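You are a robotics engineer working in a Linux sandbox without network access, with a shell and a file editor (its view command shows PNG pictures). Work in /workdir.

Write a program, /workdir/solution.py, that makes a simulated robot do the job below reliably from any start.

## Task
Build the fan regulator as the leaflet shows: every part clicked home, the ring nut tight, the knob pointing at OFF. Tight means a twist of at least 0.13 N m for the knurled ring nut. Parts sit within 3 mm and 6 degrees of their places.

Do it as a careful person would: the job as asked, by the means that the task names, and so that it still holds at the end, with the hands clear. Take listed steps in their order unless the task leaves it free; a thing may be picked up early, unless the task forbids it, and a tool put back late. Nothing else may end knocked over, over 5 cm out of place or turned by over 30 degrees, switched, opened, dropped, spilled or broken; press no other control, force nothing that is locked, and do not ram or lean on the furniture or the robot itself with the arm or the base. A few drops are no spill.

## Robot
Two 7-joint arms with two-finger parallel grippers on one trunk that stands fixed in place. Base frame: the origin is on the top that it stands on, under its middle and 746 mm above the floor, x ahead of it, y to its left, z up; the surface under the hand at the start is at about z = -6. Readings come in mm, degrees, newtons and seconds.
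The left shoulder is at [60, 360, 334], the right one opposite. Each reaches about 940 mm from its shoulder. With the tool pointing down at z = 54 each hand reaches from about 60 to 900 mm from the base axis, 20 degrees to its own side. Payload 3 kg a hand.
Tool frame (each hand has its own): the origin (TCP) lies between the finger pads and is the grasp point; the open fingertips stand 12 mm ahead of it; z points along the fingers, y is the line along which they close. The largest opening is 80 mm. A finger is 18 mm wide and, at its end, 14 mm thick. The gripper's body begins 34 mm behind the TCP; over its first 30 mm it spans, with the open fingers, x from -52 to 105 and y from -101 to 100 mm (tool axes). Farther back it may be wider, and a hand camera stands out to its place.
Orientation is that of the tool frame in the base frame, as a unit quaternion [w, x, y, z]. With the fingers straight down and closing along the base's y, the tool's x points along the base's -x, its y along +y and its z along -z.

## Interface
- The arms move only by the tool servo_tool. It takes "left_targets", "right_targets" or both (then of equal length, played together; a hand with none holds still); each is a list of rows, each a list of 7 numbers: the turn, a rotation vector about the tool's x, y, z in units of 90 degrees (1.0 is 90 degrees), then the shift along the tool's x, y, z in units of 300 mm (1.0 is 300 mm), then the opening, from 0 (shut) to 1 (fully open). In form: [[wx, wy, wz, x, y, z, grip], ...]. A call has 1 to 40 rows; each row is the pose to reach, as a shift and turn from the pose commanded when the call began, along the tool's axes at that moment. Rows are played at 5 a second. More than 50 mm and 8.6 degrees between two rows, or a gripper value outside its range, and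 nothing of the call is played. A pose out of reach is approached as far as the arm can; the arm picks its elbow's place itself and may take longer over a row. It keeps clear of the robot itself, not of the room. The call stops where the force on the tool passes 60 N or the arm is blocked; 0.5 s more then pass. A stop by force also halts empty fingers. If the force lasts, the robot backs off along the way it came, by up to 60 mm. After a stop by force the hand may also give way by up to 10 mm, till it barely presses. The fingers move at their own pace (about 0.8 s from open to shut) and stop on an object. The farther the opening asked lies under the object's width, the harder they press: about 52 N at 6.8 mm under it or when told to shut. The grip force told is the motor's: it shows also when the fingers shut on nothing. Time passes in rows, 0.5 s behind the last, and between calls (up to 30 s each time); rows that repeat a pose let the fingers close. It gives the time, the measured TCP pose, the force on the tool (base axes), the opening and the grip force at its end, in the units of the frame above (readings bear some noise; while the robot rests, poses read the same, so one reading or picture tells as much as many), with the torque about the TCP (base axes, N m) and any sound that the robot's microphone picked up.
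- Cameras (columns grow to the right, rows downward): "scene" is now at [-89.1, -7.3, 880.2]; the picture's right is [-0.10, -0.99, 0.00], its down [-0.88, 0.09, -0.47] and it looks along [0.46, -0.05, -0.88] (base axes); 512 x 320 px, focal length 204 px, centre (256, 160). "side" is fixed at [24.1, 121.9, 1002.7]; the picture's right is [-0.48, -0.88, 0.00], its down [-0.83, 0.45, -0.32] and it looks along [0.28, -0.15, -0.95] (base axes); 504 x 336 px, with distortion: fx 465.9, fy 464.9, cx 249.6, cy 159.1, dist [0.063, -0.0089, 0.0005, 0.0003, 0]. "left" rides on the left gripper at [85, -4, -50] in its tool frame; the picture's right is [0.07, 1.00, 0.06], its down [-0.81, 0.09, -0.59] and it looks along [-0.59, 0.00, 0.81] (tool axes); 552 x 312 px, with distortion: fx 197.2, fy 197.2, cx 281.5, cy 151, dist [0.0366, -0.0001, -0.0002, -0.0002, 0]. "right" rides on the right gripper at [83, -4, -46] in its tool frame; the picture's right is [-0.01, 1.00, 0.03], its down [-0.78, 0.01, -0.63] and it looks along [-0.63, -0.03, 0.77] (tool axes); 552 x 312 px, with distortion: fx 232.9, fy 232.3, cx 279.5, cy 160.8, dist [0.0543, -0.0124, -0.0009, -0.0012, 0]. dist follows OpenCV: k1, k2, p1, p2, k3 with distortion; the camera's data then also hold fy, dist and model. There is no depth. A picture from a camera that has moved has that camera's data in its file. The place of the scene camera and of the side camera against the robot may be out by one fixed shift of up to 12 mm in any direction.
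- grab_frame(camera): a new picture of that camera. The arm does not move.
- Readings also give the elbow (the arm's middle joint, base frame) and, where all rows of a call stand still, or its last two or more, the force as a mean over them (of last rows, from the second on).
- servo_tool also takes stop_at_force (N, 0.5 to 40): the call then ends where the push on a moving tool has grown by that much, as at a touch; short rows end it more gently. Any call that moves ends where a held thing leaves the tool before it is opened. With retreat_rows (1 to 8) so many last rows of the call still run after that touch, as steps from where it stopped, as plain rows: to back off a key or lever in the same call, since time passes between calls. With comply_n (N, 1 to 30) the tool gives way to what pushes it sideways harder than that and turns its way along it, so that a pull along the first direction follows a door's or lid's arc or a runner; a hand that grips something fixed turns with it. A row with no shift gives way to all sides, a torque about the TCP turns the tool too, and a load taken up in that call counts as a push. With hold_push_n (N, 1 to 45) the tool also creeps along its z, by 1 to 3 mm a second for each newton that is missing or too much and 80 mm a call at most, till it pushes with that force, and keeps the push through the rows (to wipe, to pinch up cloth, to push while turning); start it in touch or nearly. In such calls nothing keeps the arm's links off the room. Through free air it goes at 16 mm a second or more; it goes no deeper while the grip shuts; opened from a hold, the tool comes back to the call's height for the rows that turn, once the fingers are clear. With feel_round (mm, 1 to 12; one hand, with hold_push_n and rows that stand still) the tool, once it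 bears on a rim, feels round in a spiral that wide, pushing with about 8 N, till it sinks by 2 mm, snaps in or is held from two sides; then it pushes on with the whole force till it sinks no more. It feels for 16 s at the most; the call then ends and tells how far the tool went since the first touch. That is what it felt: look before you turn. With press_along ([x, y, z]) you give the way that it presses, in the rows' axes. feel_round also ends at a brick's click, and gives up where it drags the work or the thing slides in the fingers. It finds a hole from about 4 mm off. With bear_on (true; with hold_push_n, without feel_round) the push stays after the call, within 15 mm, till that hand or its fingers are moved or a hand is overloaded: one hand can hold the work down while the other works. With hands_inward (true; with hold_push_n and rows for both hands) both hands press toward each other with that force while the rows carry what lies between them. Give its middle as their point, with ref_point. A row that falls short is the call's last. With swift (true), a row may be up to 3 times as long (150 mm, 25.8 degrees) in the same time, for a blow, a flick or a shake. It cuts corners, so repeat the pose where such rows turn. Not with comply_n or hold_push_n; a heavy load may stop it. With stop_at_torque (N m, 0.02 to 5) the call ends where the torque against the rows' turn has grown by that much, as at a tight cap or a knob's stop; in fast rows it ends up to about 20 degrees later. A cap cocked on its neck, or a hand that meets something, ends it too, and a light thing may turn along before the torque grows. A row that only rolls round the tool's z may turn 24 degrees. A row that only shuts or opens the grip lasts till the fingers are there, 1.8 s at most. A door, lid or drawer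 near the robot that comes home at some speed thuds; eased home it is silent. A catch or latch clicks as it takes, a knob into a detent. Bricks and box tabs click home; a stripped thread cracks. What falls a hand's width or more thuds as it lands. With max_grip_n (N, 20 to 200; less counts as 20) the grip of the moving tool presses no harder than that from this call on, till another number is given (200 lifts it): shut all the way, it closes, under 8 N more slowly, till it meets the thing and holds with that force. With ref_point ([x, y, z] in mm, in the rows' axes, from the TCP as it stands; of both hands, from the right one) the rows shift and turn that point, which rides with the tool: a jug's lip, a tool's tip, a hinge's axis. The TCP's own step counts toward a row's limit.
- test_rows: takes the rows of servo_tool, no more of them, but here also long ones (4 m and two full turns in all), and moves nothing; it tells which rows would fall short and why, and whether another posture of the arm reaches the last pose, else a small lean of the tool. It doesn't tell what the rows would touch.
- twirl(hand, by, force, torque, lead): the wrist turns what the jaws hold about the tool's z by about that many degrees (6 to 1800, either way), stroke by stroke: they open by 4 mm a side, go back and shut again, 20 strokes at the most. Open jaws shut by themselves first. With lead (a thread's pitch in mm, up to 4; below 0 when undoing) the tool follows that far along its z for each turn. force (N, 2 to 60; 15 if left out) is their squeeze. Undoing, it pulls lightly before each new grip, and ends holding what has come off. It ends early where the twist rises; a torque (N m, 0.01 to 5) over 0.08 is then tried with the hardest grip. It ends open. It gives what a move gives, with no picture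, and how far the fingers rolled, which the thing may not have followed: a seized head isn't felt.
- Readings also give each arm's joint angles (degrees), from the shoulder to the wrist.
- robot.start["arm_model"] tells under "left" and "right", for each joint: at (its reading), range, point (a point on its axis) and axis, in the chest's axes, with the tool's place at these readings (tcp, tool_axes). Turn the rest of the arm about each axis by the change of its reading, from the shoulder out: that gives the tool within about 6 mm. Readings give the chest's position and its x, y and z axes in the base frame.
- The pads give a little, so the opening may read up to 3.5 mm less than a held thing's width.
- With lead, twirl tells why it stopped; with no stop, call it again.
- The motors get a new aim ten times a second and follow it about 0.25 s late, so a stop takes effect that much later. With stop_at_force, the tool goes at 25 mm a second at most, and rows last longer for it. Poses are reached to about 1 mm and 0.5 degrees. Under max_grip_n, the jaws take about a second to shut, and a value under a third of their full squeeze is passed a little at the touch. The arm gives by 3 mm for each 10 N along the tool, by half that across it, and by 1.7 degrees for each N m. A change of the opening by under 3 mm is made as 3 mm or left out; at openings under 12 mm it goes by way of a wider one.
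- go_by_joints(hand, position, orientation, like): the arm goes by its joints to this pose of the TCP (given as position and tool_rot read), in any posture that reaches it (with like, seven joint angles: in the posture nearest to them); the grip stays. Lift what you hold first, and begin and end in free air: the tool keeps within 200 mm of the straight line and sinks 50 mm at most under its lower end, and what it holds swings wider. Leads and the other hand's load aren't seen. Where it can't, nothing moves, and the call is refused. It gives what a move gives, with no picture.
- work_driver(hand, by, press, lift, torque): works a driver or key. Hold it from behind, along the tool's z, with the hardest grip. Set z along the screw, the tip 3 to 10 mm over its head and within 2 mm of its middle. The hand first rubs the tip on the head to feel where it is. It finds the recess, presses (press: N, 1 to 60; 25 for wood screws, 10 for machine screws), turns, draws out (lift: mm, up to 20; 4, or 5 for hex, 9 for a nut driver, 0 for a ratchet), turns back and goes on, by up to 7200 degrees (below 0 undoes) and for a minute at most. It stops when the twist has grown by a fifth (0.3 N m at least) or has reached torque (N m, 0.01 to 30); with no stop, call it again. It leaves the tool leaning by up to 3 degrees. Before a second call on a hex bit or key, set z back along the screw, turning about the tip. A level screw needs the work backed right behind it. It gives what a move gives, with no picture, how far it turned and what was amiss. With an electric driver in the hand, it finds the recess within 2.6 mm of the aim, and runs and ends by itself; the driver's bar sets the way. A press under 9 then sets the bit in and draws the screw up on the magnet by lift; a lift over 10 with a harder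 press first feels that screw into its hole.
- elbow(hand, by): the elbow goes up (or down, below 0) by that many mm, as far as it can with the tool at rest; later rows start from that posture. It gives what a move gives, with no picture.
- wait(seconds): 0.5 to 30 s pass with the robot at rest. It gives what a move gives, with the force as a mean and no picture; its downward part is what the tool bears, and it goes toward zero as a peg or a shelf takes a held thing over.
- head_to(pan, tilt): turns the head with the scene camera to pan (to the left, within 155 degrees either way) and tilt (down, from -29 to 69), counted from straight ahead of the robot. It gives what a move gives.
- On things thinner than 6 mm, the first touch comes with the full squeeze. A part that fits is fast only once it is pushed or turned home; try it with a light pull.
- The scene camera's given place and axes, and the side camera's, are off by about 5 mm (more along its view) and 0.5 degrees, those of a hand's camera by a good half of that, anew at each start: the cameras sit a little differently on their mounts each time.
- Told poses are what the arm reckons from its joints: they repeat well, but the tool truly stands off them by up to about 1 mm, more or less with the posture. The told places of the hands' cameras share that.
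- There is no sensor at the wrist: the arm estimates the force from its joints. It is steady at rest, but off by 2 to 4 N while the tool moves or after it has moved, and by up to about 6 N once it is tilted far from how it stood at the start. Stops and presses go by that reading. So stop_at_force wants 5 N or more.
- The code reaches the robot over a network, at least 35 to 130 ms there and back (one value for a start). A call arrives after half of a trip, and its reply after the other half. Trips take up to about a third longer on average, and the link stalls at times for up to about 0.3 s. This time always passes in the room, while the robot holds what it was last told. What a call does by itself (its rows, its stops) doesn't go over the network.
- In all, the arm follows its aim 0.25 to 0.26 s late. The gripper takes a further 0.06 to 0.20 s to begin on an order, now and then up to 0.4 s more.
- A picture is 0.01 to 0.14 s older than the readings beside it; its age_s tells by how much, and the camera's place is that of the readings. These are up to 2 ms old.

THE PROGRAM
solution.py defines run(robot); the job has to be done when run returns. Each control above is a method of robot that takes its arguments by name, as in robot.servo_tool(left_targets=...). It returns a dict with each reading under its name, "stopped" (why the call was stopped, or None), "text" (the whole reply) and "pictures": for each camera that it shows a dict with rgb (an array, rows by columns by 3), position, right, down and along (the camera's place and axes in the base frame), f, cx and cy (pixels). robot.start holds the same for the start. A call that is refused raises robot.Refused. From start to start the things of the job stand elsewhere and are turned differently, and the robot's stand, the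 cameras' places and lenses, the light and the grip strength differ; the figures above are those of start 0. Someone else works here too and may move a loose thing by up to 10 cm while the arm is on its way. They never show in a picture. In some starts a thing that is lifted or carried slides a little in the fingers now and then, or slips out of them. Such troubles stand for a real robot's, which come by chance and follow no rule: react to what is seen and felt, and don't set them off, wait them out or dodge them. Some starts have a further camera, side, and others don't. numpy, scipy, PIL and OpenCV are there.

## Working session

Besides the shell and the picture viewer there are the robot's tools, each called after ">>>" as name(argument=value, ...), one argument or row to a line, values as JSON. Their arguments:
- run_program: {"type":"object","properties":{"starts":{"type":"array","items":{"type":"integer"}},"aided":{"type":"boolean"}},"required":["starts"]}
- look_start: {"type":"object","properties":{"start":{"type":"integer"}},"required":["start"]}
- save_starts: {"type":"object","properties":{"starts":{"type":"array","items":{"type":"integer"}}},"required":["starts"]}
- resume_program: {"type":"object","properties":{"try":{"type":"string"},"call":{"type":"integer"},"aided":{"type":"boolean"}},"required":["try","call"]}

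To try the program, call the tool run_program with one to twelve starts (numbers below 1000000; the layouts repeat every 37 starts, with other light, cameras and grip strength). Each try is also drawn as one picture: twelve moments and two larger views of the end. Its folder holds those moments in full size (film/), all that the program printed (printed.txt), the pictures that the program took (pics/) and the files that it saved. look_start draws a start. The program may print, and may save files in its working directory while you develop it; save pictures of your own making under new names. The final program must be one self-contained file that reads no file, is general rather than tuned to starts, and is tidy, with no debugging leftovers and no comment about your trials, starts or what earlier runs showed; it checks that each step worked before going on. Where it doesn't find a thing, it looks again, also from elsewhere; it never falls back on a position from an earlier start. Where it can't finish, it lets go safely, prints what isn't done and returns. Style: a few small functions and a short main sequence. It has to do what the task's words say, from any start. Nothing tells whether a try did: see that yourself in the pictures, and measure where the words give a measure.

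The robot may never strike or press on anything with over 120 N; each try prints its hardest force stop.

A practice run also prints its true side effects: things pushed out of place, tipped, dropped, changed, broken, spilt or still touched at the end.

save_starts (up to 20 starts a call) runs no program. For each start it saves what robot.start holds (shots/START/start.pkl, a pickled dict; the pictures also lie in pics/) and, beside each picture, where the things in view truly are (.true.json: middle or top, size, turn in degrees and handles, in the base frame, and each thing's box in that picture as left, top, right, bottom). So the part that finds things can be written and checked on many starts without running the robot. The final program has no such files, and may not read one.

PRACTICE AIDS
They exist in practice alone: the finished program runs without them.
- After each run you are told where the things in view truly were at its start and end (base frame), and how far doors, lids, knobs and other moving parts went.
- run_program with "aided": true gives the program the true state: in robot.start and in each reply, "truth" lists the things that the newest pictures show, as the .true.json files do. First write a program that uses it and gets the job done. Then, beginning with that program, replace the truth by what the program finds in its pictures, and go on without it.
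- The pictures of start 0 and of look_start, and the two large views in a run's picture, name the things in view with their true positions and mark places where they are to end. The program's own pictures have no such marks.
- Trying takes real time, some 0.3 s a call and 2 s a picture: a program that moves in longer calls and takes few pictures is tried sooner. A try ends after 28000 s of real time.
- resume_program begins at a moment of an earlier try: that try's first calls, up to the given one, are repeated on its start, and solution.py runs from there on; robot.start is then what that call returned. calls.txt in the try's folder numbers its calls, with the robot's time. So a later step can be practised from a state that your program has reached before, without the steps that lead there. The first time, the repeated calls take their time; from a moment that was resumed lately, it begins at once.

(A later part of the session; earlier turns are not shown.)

```bash
cd /workdir && sed -n 520,1130p solution.py
```

```text
        state = state + step
    found = np.sqrt(trust) * np.exp(-(misses(state) / 0.8) ** 2)
    return changed(state), found.sum() / max(len(found), 20)


# ---------------------------------------------------------------- the kit
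# Sizes are nominal; the kit's true scale is measured. The nest's frame has its origin on the
# mat under the base's middle, x along the base to the robot's right and y toward the leaflet.

class Part:
    """A part of the kit.

    The seat is its place in the nest's frame, and free is how much of its foot the fingers
    must leave free there. Its outline looks the same after each of the turns; its marks
    (middle, half breadth, half length) then tell which way round it is.
    """

    def __init__(self, name, colours, shape, seat, free, turns=(), marks=(), lead=12):
        self.name, self.colours, self.shape, self.free, self.lead = name, colours, shape, free, lead
        self.seat, self.marks = np.array(seat, float), np.array(marks)
        self.round = len(shape.corners[0]) == 48
        self.size = np.ptp(shape.corners[0], axis=0)
        self.small = self.size.max() < 40
        self.middle = self.size[2] / 2 * Z
        self.in_pocket = self.small and not self.round
        self.ways_round = spins(2 if self.in_pocket else 1)
        self.turns = np.array([shift(self.middle) @ pose @ shift(-self.middle) for pose in turns])


def spins(count):
    return [turn(360 * k / count * Z) for k in range(count)]


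def block(name, colour, size, x, marks=None):
    """A block for a pocket of the board. Unless it has other marks, labels lie near its top."""
    width, depth, height = size
    labels = [((side * width / 2, 0, height - 5), 3.2 * Z, -6 * side * Y) for side in (1, -1)]
    return Part(name, [colour], Shape([(outline(width, depth), 0, height)], spacing=1.2),
                (x, 0, 14), 7.5, FLIPS, marks or labels)


FLIPS = [np.eye(4), turn(180 * X)]

# A colour: hue and how far off it may be, least and most saturation, least and most lightness.
ANY = (-9, 9)
GREEN, BLUE = (170, 40, 0.2, 9, *ANY), (245, 30, 0.33, 9, *ANY)
YELLOW, BRASS = (80, 17, 0.5, 9, -0.6, 9), (77, 15, 0.45, 9, *ANY)
RED, BROWN, MAROON = (25, 29, 0.4, 9, *ANY), (42, 25, 0.22, 1.2, -9, 0.4), (15, 30, 0.12, 0.9, -9, 0.4)
WHITE, BLACK, GLARE = (0, 180, 0, 0.42, -0.1, 9), (0, 180, 0, 0.28, -9, 0.2), (0, 180, 0, 0.8, 0.35, 9)

POCKETS = [(-45, 10, 22), (-27, 12, 27), (0, 26, 30), (24, 8, 18), (36.5, 9, 32), (50, 10, 20)]
BOARD = Part("circuit board", [GREEN], Shape(
    [(outline(116, 48, 2), 0, 6)],
    [(outline(w + 0.3, d + 0.3, x=x), 6) for x, w, d in POCKETS] + [(circle(4, x, 19), 6) for x in (-50, 50)],
    spacing=2), (0, 0, 12), 0.6, spins(2), [((x, 19, 6), 3 * Y, -4 * X) for x in (-50, 50)])
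SWITCH = Part("rotary switch", [BROWN, BRASS], Shape(
    [(outline(26, 30), 0, 18), (circle(9), 18, 37), (circle(6), 37, 51)]), (0, 0, 14), 7.5)
LARGE = block("large capacitor", YELLOW, (11.6, 26.6, 19), -27)
MEDIUM = block("medium capacitor", BLUE, (9.6, 21.6, 17), -45)
SMALL = block("small capacitor", RED, (7.6, 17.6, 15), 24)
RESISTOR = block("ceramic resistor", WHITE, (9, 32, 16), 36.5)
TERMINAL = block("terminal block", GREEN, (10, 20, 15), 50, [(15.3 * Z, 3.2 * X, 7 * Y)])
COVER = Part("cover", [WHITE], Shape(
    [(outline(128, 58, 4), 0, 30), (circle(3.5, -20, -20), 30, 33)], [(circle(10.5), 30)],
    spacing=2), (0, 0, 8.3), 16, spins(2), [((-20, -20, 31), 5 * X, 4 * Y)], lead=33)
DIAL = Part("dial plate", [MAROON], Shape(
    [(outline(54, 54, 5), 0, 4)], [(circle(10), 4), (circle(4, -20, -20), 4)]),
    (0, 0, 38.6), 0.5, spins(4), [((0, 20.5, 4), 4 * Y, -7 * X), ((-20, -20, 4), 3 * X, 3 * Y)], lead=32)
NUT = Part("ring nut", [BRASS], Shape([(circle(23.6), 0, 7)], [(circle(10), 6.8)], spacing=1.2),
           (0, 0, 43), 1.2, lead=28)
KNOB = Part("knob", [BLACK], Shape([(circle(30), 0, 18, 0.94)], [(outline(2.4, 11.6, y=7.1), 18.2)]),
            (0, 0, 52.7), 2, [flip @ spin for flip in FLIPS for spin in spins(48)],
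            [((0, 7.2, 18.2), 3.6 * X, 4 * Y)], lead=17)
PARTS = [BOARD, SWITCH, SMALL, MEDIUM, LARGE, TERMINAL, RESISTOR, COVER, DIAL, NUT, KNOB]

SIDES = list(itertools.product((1, -1), (1, -1)))
NEST = Shape([(outline(128, 58, 4), 0, 8), (outline(120.5, 51.5, 2), 8, 12)]
             + [(circle(3.5, x, 19), 12, 19.3) for x in (-50, 50)]
             + [(outline(32, 9.6, y=35.1 * v), 0, 6.2) for v in (1, -1)]
             + [(outline(9.6, 14.6, x=70.2 * u), 0, 6.2) for u in (1, -1)]
             + [(outline(9.6, 24.5, x=70.2 * u, y=27.65 * v), 0, 6.2) for u, v in SIDES]
             + [(outline(24.6, 9.6, x=62.7 * u, y=35.1 * v), 0, 6.2) for u, v in SIDES], spacing=2.5)
MAT = Shape([(outline(700, 250, y=-10), -12, 0)], spacing=8)
RESTS = Shape([(outline(8, 56, x=x, y=40), 0, 12) for x in (-245, -185)]
              + [(outline(30, 30, x=285, y=52), 0, 12)], spacing=500)
TABLE = Shape([(outline(4000, 4000), -500, -12)], spacing=500)
HEADROOM = Shape([(outline(4000, 4000), -500, 45)], spacing=500)
WALLS = Shape([(outline(400, 4000, x=x), 0, 2000) for x in (-920, 920)] + [(outline(4000, 400, y=610), 0, 2000)],
              spacing=500)
LEAFLET = Shape([(outline(420, 297, y=148.5), -3, 0)], spacing=8)
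LEAFLET_ROOM = Shape([(outline(430, 320, y=148.5), -160, 3)], spacing=500)
LEAFLET_LEAN = 60.0

# The robot's trunk and the room that it keeps round its arms' feet, in the base frame; and their flat plates.
STAND = Shape([(circle(120), -20, 20), (circle(80), 0, 900)]
              + [(circle(178, 60, 360 * v), 0, 450) for v in (1, -1)]
              + [(circle(198, 60, 360 * v), 40, 85) for v in (1, -1)], spacing=500)
PLATES = Shape([(outline(259, 190, x=29.5, y=355 * v), -20, 0) for v in (1, -1)], spacing=500)


# ---------------------------------------------------------------- moving about

def box_points(low, high, spacing):
    """Points over the surface of a box."""
    axes = [np.linspace(a, b, int(np.ceil((b - a) / spacing)) + 1) for a, b in zip(low, high)]
    points = np.stack(np.meshgrid(*axes), -1).reshape(-1, 3)
    return points[np.any((points == low) | (points == high), 1)]


FINGER_POINTS = np.vstack([box_points(c.min(0), c.max(0), 3.6) for c in FINGER.corners])
BODY_POINTS = np.vstack([box_points([-24, -103, -60], [24, 103, -32], 7),
                         box_points([-34, -103, -100], [34, 103, -70], 30),
                         box_points([-52.5, -20, -80], [-24, 20, -45], 12),
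                         *[np.c_[circle(124)[::2], np.full(12, z)] for z in range(-105, -300, -45)]])
CAMERA_POINTS = box_points([-24, -16, -28], [24, 16, 1], 10)


def hand_points(arm, tool, opening):
    return np.vstack([finger.outer(FINGER_POINTS) for finger in fingers(tool, opening)]
                     + [apply(tool, BODY_POINTS), apply(tool @ arm.mount, CAMERA_POINTS)])


def is_clear(points, obstacles, margin):
    for thing in obstacles:
        local = thing.inner(points)
        near = (local > thing.shape.low - margin) & (local < thing.shape.high + margin)
        near = near[:, 0] & near[:, 1] & near[:, 2]
        if near.any() and thing.shape.distance(local[near]).min() < margin:
            return False
    return True


def raised(pose, height):
    return shift(max(height - pose[2, 3], 0) * Z) @ pose


def routes(arm, goal, obstacles):
    """Clear ways to the goal: up, across and down, the shortest first."""
    hub = hand_pose([370, 200 * arm.sign, 0], -35 * arm.sign)
    for lift, stops in [(0, []), (40, []), (90, []), (90, [hub]), (200, []), (200, [hub]), (330, [hub])]:
        height = min(arm.position[2], goal[2, 3], 150) + lift
        corners = [raised(pose, height) for pose in [arm.pose, *stops, goal]]
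        across = [pose for a, b in zip(corners, corners[1:]) for pose in arm.sweep(a, b)]
        if all(is_clear(swept_points(arm, pose), obstacles, 9) for pose in across[:-1]):
            yield through(arm.pose, [corners[0], *across, goal])


def swept_points(arm, tool):
    points = hand_points(arm, tool, max(arm.width, arm.opening))
    return np.vstack([points, apply(tool, arm.load.outer(arm.load.shape.edges[::3, :3]))]) if arm.load else points


def suits_elbow(arm, path, walls, twist):
    """Whether the elbow stays off the walls along the path, and the upper arm within this twist."""
    postures = np.array(list(arm.postures_along(path)))
    elbows = np.array([arm.forward(joints)[2] for joints in postures[::2]])
    return (abs(postures[:, 2]).max() < max(abs(arm.joints[2]) + 20, twist)
            and all(wall.distance(elbows).min() > min(wall.distance(elbows[0]) - 5, 135) for wall in walls))


def travel(bench, arm, goal, onward=(), twist=80):
    """Takes the hand to the goal if it can get there and on through the onward poses."""
    arm.raise_elbow()
    for path in itertools.islice(routes(arm, goal, bench.airspace()), 4):
        whole = path + through(goal, list(onward))
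        if suits_elbow(arm, whole, bench.walls, twist) and arm.can_follow(whole):
            stop = arm.play(path)
            if stop and "near the other arm" not in stop:
                raise Failed("the part slipped out" if "left the tool" in stop else "the arm was stopped on its way")
            if arm.is_at(goal, 15, 8) and not arm.is_at(goal, 1.5, 1):
                arm.wait()
                arm.settle(goal)
            return arm.is_at(goal, 5, 3)
    return False


PARKED = [10, -2, 0, 48, 0, 134, 10]


def park(bench, arm):
    """Raises the arm high above everything, where it can untwist without swinging."""
    home = arm.forward(PARKED)[0]
    arrived = arm.is_at(home, 50, 3) or any(travel(bench, arm, shift(-40 * Z) @ home, (), twist) for twist in (80, 160))
    if not arrived:
        path = line(arm.pose, raised(arm.pose, 300))
        arm.play(path if suits_elbow(arm, path, bench.walls, 160) else path[:2])
    if not arrived or abs(arm.joints - PARKED)[::2].max() > 20:
        arm.call("go_by_joints", hand=arm.side, position=home[:3, 3].tolist(), orientation=[0, 0, 1, 0], like=PARKED)


Viewpoint = collections.namedtuple("Viewpoint", "cost arm pose sight wrist")


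def viewpoints(arm, target, ceiling):
    """Poses above the ceiling from which the hand's camera sees the target."""
    inward = unit(np.cross(target - arm.shoulder, Z))
    points = hand_points(arm, np.eye(4), 80)
    for yaw, lean, tilt in itertools.product(range(0, 360, 30), (0, -20, -40, 20), (0, 25)):
        pose = shift(target) @ turn(lean * inward) @ hand_pose([0, 0, 0], yaw, tilt) @ shift(-arm.mount[:3, 3])
        sight = (pose @ turn(-(34 + tilt / 3) * Y))[:3, 2]
        distance = max((apply(pose, points)[:, 2].min() - ceiling) / sight[2], 135)
        pose = shift(-distance * sight) @ pose
        strain = arm.strain(pose) if distance < 240 and sight[2] < -0.55 else np.inf
        if strain < 1.5:
            yield Viewpoint(strain + (abs(lean) + tilt + distance) / 100, arm, pose, sight, arm.posture(pose)[6])


def look_around(bench, arms, target, count=3):
    """Pictures of the target from different sides."""
    obstacles, views, taken = bench.obstacles(), [], []
    tall = [thing for thing in obstacles if thing.distance(target) > 8]
    options = [option for arm in arms for option in viewpoints(arm, target, bench.ceiling(target))
               if not any(thing.hides(target - 150 * option.sight, np.array([target]), 5)[0] for thing in tall)
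               and is_clear(hand_points(arm, option.pose, 80), obstacles, 10)]

    def cost(option):
        likeness = sum(max(1 - angle_between(option.sight, sight) / 50, 0) for sight in taken)
        detour = abs(option.wrist - option.arm.joints[6]) / 600 + 2 * (option.arm is not bench.active)
        return option.cost + 2.5 * likeness + detour

    for _ in range(min(len(options), 25)):
        options.sort(key=cost)
        option = options.pop(0)
        option.arm.opening = 80
        if bench.go(option.arm, option.pose):
            views.append(option.arm.look())
            taken.append(option.sight)
        if len(views) == count:
            break
    return views


# ---------------------------------------------------------------- finding things by colour

def tones(view):
    """Per pixel: red against green, yellow against blue, and lightness, all as logarithms."""
    logs = np.log(cv2.GaussianBlur(view.rgb, (0, 0), 0.8) + 10)
    return logs @ np.float32([[1, -1, 0], [0.5, 0.5, -1], [1 / 3] * 3]).T - np.float32(view.arm.colour_cast)


def balance_colours(arm, views, nest):
    """Measures the colour cast of the arm's camera on the base, which is plain grey."""
    points = nest.outer(np.mgrid[-44:45:4, -20:21:4, 12:13].T.reshape(-1, 3))
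    grey = np.vstack([sample(tones(view), view.project(points))[in_sight(view, points)] for view in views])
    arm.colour_cast = np.clip(arm.colour_cast + np.median(grey, 0), -0.17, 0.17) * [1, 1, 0]


def has_colour(tone, colour):
    hue, spread, palest, deepest, darkest, lightest = colour
    depth = np.hypot(tone[..., 0], tone[..., 1])
    return ((abs(wrap(bearing(tone.T).T - hue)) <= spread) & (depth >= palest) & (depth < deepest)
            & (tone[..., 2] > darkest) & (tone[..., 2] < lightest))


def strangeness(tone, usual):
    """How many standard deviations each pixel is from most of the usual ones."""
    middle, spread = np.median(usual, 0), np.diag([0.03, 0.05, 0.3]) ** 2
    for _ in range(3):
        off = usual - middle
        off = off[np.sum(off @ inv(spread) * off, 1) < 9]
        spread = off.T @ off / (len(off) + 1) + np.diag([0.012, 0.018, 0.15]) ** 2
    return norm((tone - middle) @ np.linalg.cholesky(inv(spread)).astype(np.float32), axis=-1)


class Sight:
    """A view, with how much each pixel stands out from the mat or the table behind it."""

    def __init__(self, view, nest, clutter):
        self.view, self.nest, self.tone, self.maps = view, nest, tones(view), {}
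        size, eye = view.rgb.shape[1::-1], view.camera[:3, 3]
        pixels = np.stack(np.meshgrid(*[np.arange(1, n, 3) for n in size]), -1)
        top, ground = (view.on_plane(pixels, nest.outer(depth * Z)[2]) for depth in (-0.2, -12))

        def region(flags):
            return cv2.resize(flags.reshape(pixels.shape[:2]).astype(np.uint8), size)

        mat, slab = nest.like(MAT).distance(top) < 0, nest.like(MAT).hides(eye, ground, 0)
        busy = np.any([thing.hides(eye, ground, 3) for thing in clutter], 0)
        hand = np.any([finger.hides(eye, ground) for finger in fingers(view.tool, view.width)], 0)
        self.seen, self.standout = 1 - region(hand), 1 - 0.3 * region(busy).astype(np.float32)
        level = np.median(self.tone[::4, ::4, 2])
        for surface in (mat, slab & ~mat, ~slab):
            area = region(surface & ~busy & ~hand)
            usual = self.tone[area > 0]
            if len(usual) > 300:
                near = cv2.dilate(area, np.ones((7, 7))) > 0
                odd = strangeness(self.tone[near], usual[::len(usual) // 3000 + 1])
                self.standout[near] = np.clip((odd - 2.5) / 2, 0, self.standout[near])
< truncated lines 289-361 >
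... in zip(part.colours, part.shape.corners, part.shape.hulls):
        middle, half = corners.mean(0), np.ptp(corners, axis=0) / 2
        planes = normals / (offsets - normals @ middle)[:, None]
        depths = CUBE * half @ planes.T
        reach = 1 / depths.max(1, keepdims=True)
        yield colour, middle + CUBE * half * reach, planes[depths.argmax(1)] * reach ** 3 * half.prod() / 9


def covered(part, sights, bench, turns, places):
    """Rests the part at these turns and places; tells the areas of its colour that it then covers, less all others."""
    def outer(points):
        return places[:, None] + (points - part.middle) * bench.nest.scale @ turns.transpose(0, 2, 1)

    edges = part.shape.edges[:, :3]
    rim = outer(np.vstack([*part.shape.corners, edges[::len(edges) // (50 if part.small else 150)]]))
    places[:, 2] += (bench.floor(rim) - rim[..., 2]).max(1)
    total = 0
    for (colour, points, areas), sight in itertools.product(patches(part), sights):
        facing = np.maximum((unit(sight.view.camera[:3, 3] - places)[:, None] @ turns)[:, 0] @ areas.T, 0)
        total += np.sum(facing * sight.evidence(colour, outer(points)), 1)
    return total


def likely_poses(part, sights, bench, place, flat, random):
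    """Different poses near the place that match the part's colour best, lying flat or leaning anyhow."""
    tips = [0, 90 * X, 90 * Y][:(2 if part.round else 3) if part.small else 1]
    turns = np.array([(turn(yaw * Z) @ turn(tip + (not flat) * random.normal(0, 25 if part.small else 5, 3)))[:3, :3]
                      for tip in tips for yaw in range(0, 360, 40)])
    seeds, places = np.arange(len(turns)), np.tile(place, (len(turns), 1))
    for stride in 0.75 ** np.arange(10):
        steps = stride * random.normal(size=(len(seeds), 9, 6)) * (np.arange(9) > 0)[:, None]
        spins = Rotation.from_rotvec(steps[..., 3:].reshape(-1, 3) * [not flat, not flat, 1] * 0.3).as_matrix()
        turns = spins @ np.repeat(turns, 9, 0)
        places = (places[:, None] + steps[..., :3] * (3 + part.size.max() / 8)).reshape(-1, 3)
        scores = covered(part, sights, bench, turns, places)
        winners = 9 * seeds + scores.reshape(-1, 9).argmax(1)
        turns, places, scores = turns[winners], places[winners], scores[winners]
    things = []
    for seed in np.argsort(-scores):
        pose = shift(places[seed])
        pose[:3, :3] = turns[seed]
        thing = Thing(part.shape, pose @ shift(-part.middle * bench.nest.scale), bench.nest.scale)
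        if scores[seed] > 0.75 * scores.max() and all(other.distance(thing.corners()).max() > 2 for other in things):
            things.append(thing)
    return things[:4]


MARK = np.array(list(itertools.product([1], np.linspace(-1, 1, 9), np.linspace(-1, 1, 15))))


def the_right_way_round(part, thing, views, others):
    """The part turned so that its marks lie where the pictures show them, or else where none can see them."""
    if not len(part.marks):
        return thing
    poses, score = thing.pose @ np.diag([thing.scale] * 3 + [1]) @ part.turns, 0
    for mark, view in itertools.product(part.marks, views):
        points = (MARK @ mark) @ poses[:, :3, :3].transpose(0, 2, 1) + poses[:, None, :3, 3]
        middles, normals = points.mean(1), unit(poses[:, :3, :3] @ np.cross(*mark[1:]))
        facing = np.sum(unit(view.camera[:3, 3] - middles) * normals, 1) * in_sight(view, middles, others)
        surround = 1.5 * points - 0.5 * middles[:, None]
        facing *= in_sight(view, surround.reshape(-1, 3)).reshape(len(poses), -1).all(1)
        colours = sample(view.rgb, view.project(points)) + 10
        plain = np.median(colours, 1, keepdims=True)
        contrast = np.average(norm(colours - plain, axis=2) / norm(plain, axis=2), 1, np.exp(-4 * MARK[:, 1] ** 2))
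        score += np.clip(facing - 0.2, 0, 0.4) * (contrast - (0.045 if part is COVER else 0.1))
    pose = poses[score.argmax()]
    pose[:3, :3] /= thing.scale
    return thing.at(pose)


def levelled(part, thing):
    """The part lying flat on its nearest face, and how far it had to tip for that."""
    axes = thing.pose[:3, 2 if part.round else 0:3].T
    tip, middle = swing(best((axis[2], axis) for axis in [*axes, *-axes]), Z), thing.outer(part.middle)
    return thing.at(shift(middle) @ turn(tip) @ shift(-middle) @ thing.pose), norm(tip)


def refined(part, thing, views, others):
    """The part fitted to its edges from a near guess, and how well it fits; lying flat counts for a little."""
    for reaches in ((4, 3, 2), (2, 2)):
        thing = the_right_way_round(part, thing, views, others)
        thing, quality = fit(thing, views, [3, 3, 1, 8, 8, 10], reaches, others)
    flat, tip = levelled(part, thing)
    flat, flat_quality = fit(flat, views, [2, 2, 1, 0, 0, 5], (3, 2, 1.5), others) if tip < 12 else (None, -1)
    return (flat, flat_quality) if flat_quality > quality - (0.15 if tip < 6.5 else 0.06) else (thing, quality - 0.06)


def measure(part, sights, bench, place, rounds=4):
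    """The part as it lies near the place, and how well it fits there."""
    sights = [sight for sight in sights if in_sight(sight.view, np.array([place]))[0]]
    views, random, options = [sight.view for sight in sights], np.random.default_rng(0), [(None, 0)]
    seat = bench.seated(part)
    for count in range(rounds * bool(sights)):
        guesses = likely_poses(part, sights, bench, place, count == 0, random)
        if count == 0 and norm((place - seat.position)[:2]) < 20:
            guesses += [seat.at(seat.frame(height * Z)) for height in (1, 5, 9)]
        options += [refined(part, guess, views, bench.screens(part)) for guess in guesses]
        if max(quality for _, quality in options) > 0.75 - 0.1 * count:
            break
    return max(options, key=lambda option: option[1])


def agreement(part, thing, sights, others=()):
    """From 1 where the pictures show the part's colour all over it to -1 where they show none of it."""
    _, points, _ = next(patches(part))
    points = thing.outer(0.8 * points + 0.2 * part.middle)
    votes = [sight.evidence(part.colours[0], points) * in_sight(sight.view, points, others) for sight in sights]
    return np.sum(votes) / max(np.count_nonzero(votes), len(points) / 2)


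def plausibility(part, place, bench):
    """One for a place on or beside the mat; less far from it, over another thing, or where a close look failed."""
    beyond = bench.nest.like(MAT).distance(place) - 75
    others = bench.lying(part) + ([] if part in bench.handled else bench.built())
    over = any(thing.hides(place + 99 * Z, np.array([place - 99 * Z]))[0] for thing in others)
    doubts = sum(doubted is part and norm(place - there) < 20 for doubted, there in bench.doubts)
    return np.exp(-max(beyond, 0) / 50) * 0.3 ** over * 0.5 ** doubts


def search(part, sights, bench):
    """The likeliest of the things that look like the part in the pictures, or None."""
    places = [(score * plausibility(part, place, bench), place) for score, place in likely_places(part, sights, bench)]
    options = [(0.02, None)]
    for _, place in sorted(places, key=lambda pair: -pair[0])[:4]:
        thing, quality = measure(part, sights, bench, place, rounds=2)
        if thing:
            on_edge = part is NUT and abs(thing.pose[2, 2]) < 0.7
            options.append((quality * (agreement(part, thing, sights, bench.screens(part)) + 0.2)
                            * plausibility(part, thing.outer(part.middle), bench) * 0.4 ** on_edge, thing))
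    return best(options)


# ---------------------------------------------------------------- planning grasps

TILT_RANGE = (-25, 50)
PAD = np.array(list(itertools.product(np.arange(-8.5, 9), [0], np.arange(-5.5, 12))))
PAD_SHIFTS = np.array(sorted(itertools.product(np.arange(-16, 16.1, 0.4), [0], np.arange(-30, 4, 0.4)), key=norm))

# Held is the part's pose in the shut hand, tilt that of the hand as it sets the part down.
Grasp = collections.namedtuple("Grasp", "cost pose opening held width tilt final")
Move = collections.namedtuple("Move", "arm grasp target")


def closing_lines(part, thing):
    """The roughly level lines along which the jaws can close on the part."""
    x, y, z = thing.pose[:3, :3].T
    lines = [x, y, z]
    if part.round:
        level = unit(np.cross(z, Z)) if abs(z[2]) < 0.97 else x
        lines = [apply(turn(angle * z), level) for angle in range(0, 180, 15)] + [z]
    return [sign * line for line in lines for sign in (1, -1) if abs(line[2]) < 0.6]


def turnings(part, thing, hand):
    """The faces that this hand can bring uppermost, with its tilt at setting down and the angle left to topple."""
    closing, axis = hand[:3, 1], thing.pose[:3, 2]
    first = axis if abs(closing @ axis) < 0.5 else unit(Z - closing[2] * closing) if part.round else thing.pose[:3, 0]
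    for quarter in range(4):
        face = apply(turn(90 * quarter * closing), first)
        wanted = bearing([-face @ hand[:3, 2], face @ hand[:3, 0]])
        tilt, leeway = np.clip(wanted, *TILT_RANGE), 16
        if part is SWITCH and face @ axis > 0.99:  # It may lean on its shaft, and then has farther to turn.
            tilt, leeway = np.clip(wanted - 20, tilt, 66), 26
        if abs(wanted - tilt) < leeway and (face @ axis > axis[2] + 0.1 or face[2] > 0.7):
            yield face, tilt, abs(wanted - tilt)


def grasp_on(part, thing, hand, aim, margins):
    """The hand's pose with the pads as near the aim as the fingertips' margins allow, and the area that they hold."""
    corners = thing.outer(part.shape.corners[0])
    places, allowed = aim + (PAD_SHIFTS - 3 * Z) @ hand[:3, :3].T, True
    for up, margin in margins:
        allowed &= places @ up - abs(up @ hand[:3, :3]) @ [9, 0, 12] >= (corners @ up).min() + margin
    pose = placed(hand, places[allowed.argmax()])
    pad = apply(pose, PAD + (np.ptp(corners @ hand[:3, 1]) / 2 - 0.7) * Y)
    return pose, np.sum(thing.distance(pad) < 0) * allowed.any()


def square_grasps(part, thing, offsets=(0,)):
    """Ways to hold the part squarely; those that stand it up cost less, and those that can seat it least."""
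    corners, (_, lengthwise, axis) = thing.outer(part.shape.corners[0]), thing.pose[:3, :3].T
    for closing, tilt in itertools.product(closing_lines(part, thing), (0, 15, -15, 32, *TILT_RANGE, 57)):
        level = hand_pose([0, 0, 0], bearing(closing) - 90)
        hand = turn(swing(level[:3, 1], closing)) @ level @ turn(tilt * Y)
        length, width, height = np.ptp(corners @ np.c_[level[:3, 0], closing, Z], axis=0)
        ready = (axis[2] > 0.99 and abs(tilt) < (40 if part in (BOARD, DIAL) else 6)
                 and (abs(closing @ lengthwise) > 0.99 or part.round or part is DIAL))
        for (face, end_tilt, topple), final, rise, offset in itertools.product(
                turnings(part, thing, hand), {False, ready}, {0, 3, 6, max(height - 7, 0)}, offsets):
            free = part.free if final else max(0.8, 1.25 * (end_tilt - TILT_RANGE[1]))
            margins = [(Z, min(0.8, part.free) + rise), (-(hand @ turn(-end_tilt * Y))[:3, 2], free)]
            pose, area = grasp_on(part, thing, hand, thing.outer(part.middle) + offset * length * level[:3, 0], margins)
            if area >= 22 and width < 72:
                cost = (abs(tilt) / 60 + 20 / area + rise / 10 + 3 * abs(offset) + abs(closing[2])
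                        + max(topple - 16, 0) / 8 + max(end_tilt - TILT_RANGE[1], 0) / 20 - 4 * (face @ axis + final))
                yield Grasp(cost, pose, min(width + 16, 80), inv(pose) @ thing.pose, width, end_tilt, final)


def easy_grasps(part, thing):
    for grasp in square_grasps(part, thing):
        yield from (grasp, grasp._replace(cost=grasp.cost + 0.3, opening=grasp.width + 8))


def awkward_grasps(part, thing):
    """Ways to get the part out of a corner: the jaws come off its middle or askew, and square it as they shut."""
    corners, middle = thing.outer(part.shape.corners[0]), thing.outer(part.middle)
    yaws = [0] if part.round and abs(thing.pose[2, 2]) > 0.97 else (0, 15, -15, 30, -30, 45)
    rolls = (0, 10, -10, 18, -18) if np.ptp(corners[:, 2]) > 20 else [0]
    for grasp in square_grasps(part, thing, (0, 0.13, -0.13, 0.26, -0.26)):
        carried_level = abs(angle_between(grasp.pose[:3, 2], -Z) - abs(grasp.tilt)) < 8 and not grasp.final
        for yaw, roll in itertools.product(yaws, rolls) if carried_level else [(0, 0)]:
            pose = shift(middle) @ turn(yaw * Z) @ turn(roll * grasp.pose[:3, 0]) @ shift(-middle) @ grasp.pose
            span = np.ptp(corners @ pose[:3, 1])
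            for aside, room in [(0, 14), (0, 7)] + [(side * aside, 7) for aside in (12, 25) for side in (1, -1)]:
                if span + room + 2 * abs(aside) <= 81:
                    yield grasp._replace(cost=grasp.cost + abs(yaw) / 60 + abs(roll) / 20 + abs(aside) / 25 + 4 / room,
                                         pose=pose @ shift(aside * Y), opening=min(span + room + 2 * abs(aside), 80))


def effort(arm, pose, opening, obstacles):
    """The arm's strain in lowering the hand to the pose; infinite where the hand doesn't fit there."""
    points = hand_points(arm, pose, opening)
    points[(points - pose[:3, 3]) @ pose[:3, 2] > 0, 2] += 2.3  # The fingertips may come near the ground.
    if not is_clear(points, obstacles, 2.5):
        return np.inf
    return max(arm.strain(pose), arm.strain(shift(60 * Z) @ pose))


def stages(bench, part, arm):
    """Free places on the mat, the roomiest and handiest first."""
    radius = norm(part.shape.high - part.shape.low) / 2
    spots = bench.nest.outer(np.mgrid[-280:281:20, radius - 120:100 - radius:15, :1].T.reshape(-1, 3))
    room = np.min([thing.distance(spots + 5 * Z) for thing in bench.standing()], 0) - radius
    score = np.minimum(room, 50) - norm(spots[:, :2] - [330, 60 * arm.sign], axis=1) / 10
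    for _ in range(6):
        spot = spots[score.argmax()]
        score[norm(spots - spot, axis=1) < 50] = -np.inf
        yield spot


def set_downs(bench, part, grasp, arm):
    """Efforts and poses in which this grasp can set the part down so that the hand can take it further."""
    others = bench.obstacles(without=part)
    for spot, yaw in itertools.product(stages(bench, part, arm), range(0, 360, 30)):
        there = bench.loose[part].at(hand_pose(spot, yaw, grasp.tilt) @ grasp.held)
        there = there.at(shift(spot - [*there.outer(part.middle)[:2], there.corners()[:, 2].min()]) @ there.pose)
        strain, (x, _, z) = effort(arm, there.pose @ inv(grasp.held), grasp.width + 20, others), there.pose[:3, :3].T
        if strain < 0.6 and is_clear(there.outer(part.shape.edges[:, :3]), bench.standing(part), 6) and any(
                all(effort(arm, hand_pose(spot + off, bearing(way), tilt), part.size[1] + 16, others) < 0.6
                    for off in ring(outline(16, 16), 16))
                for way, tilt in ([(x, 0), (-x, 0)] if abs(z[2]) > 0.7 else zip((-z, z), TILT_RANGE))):
```

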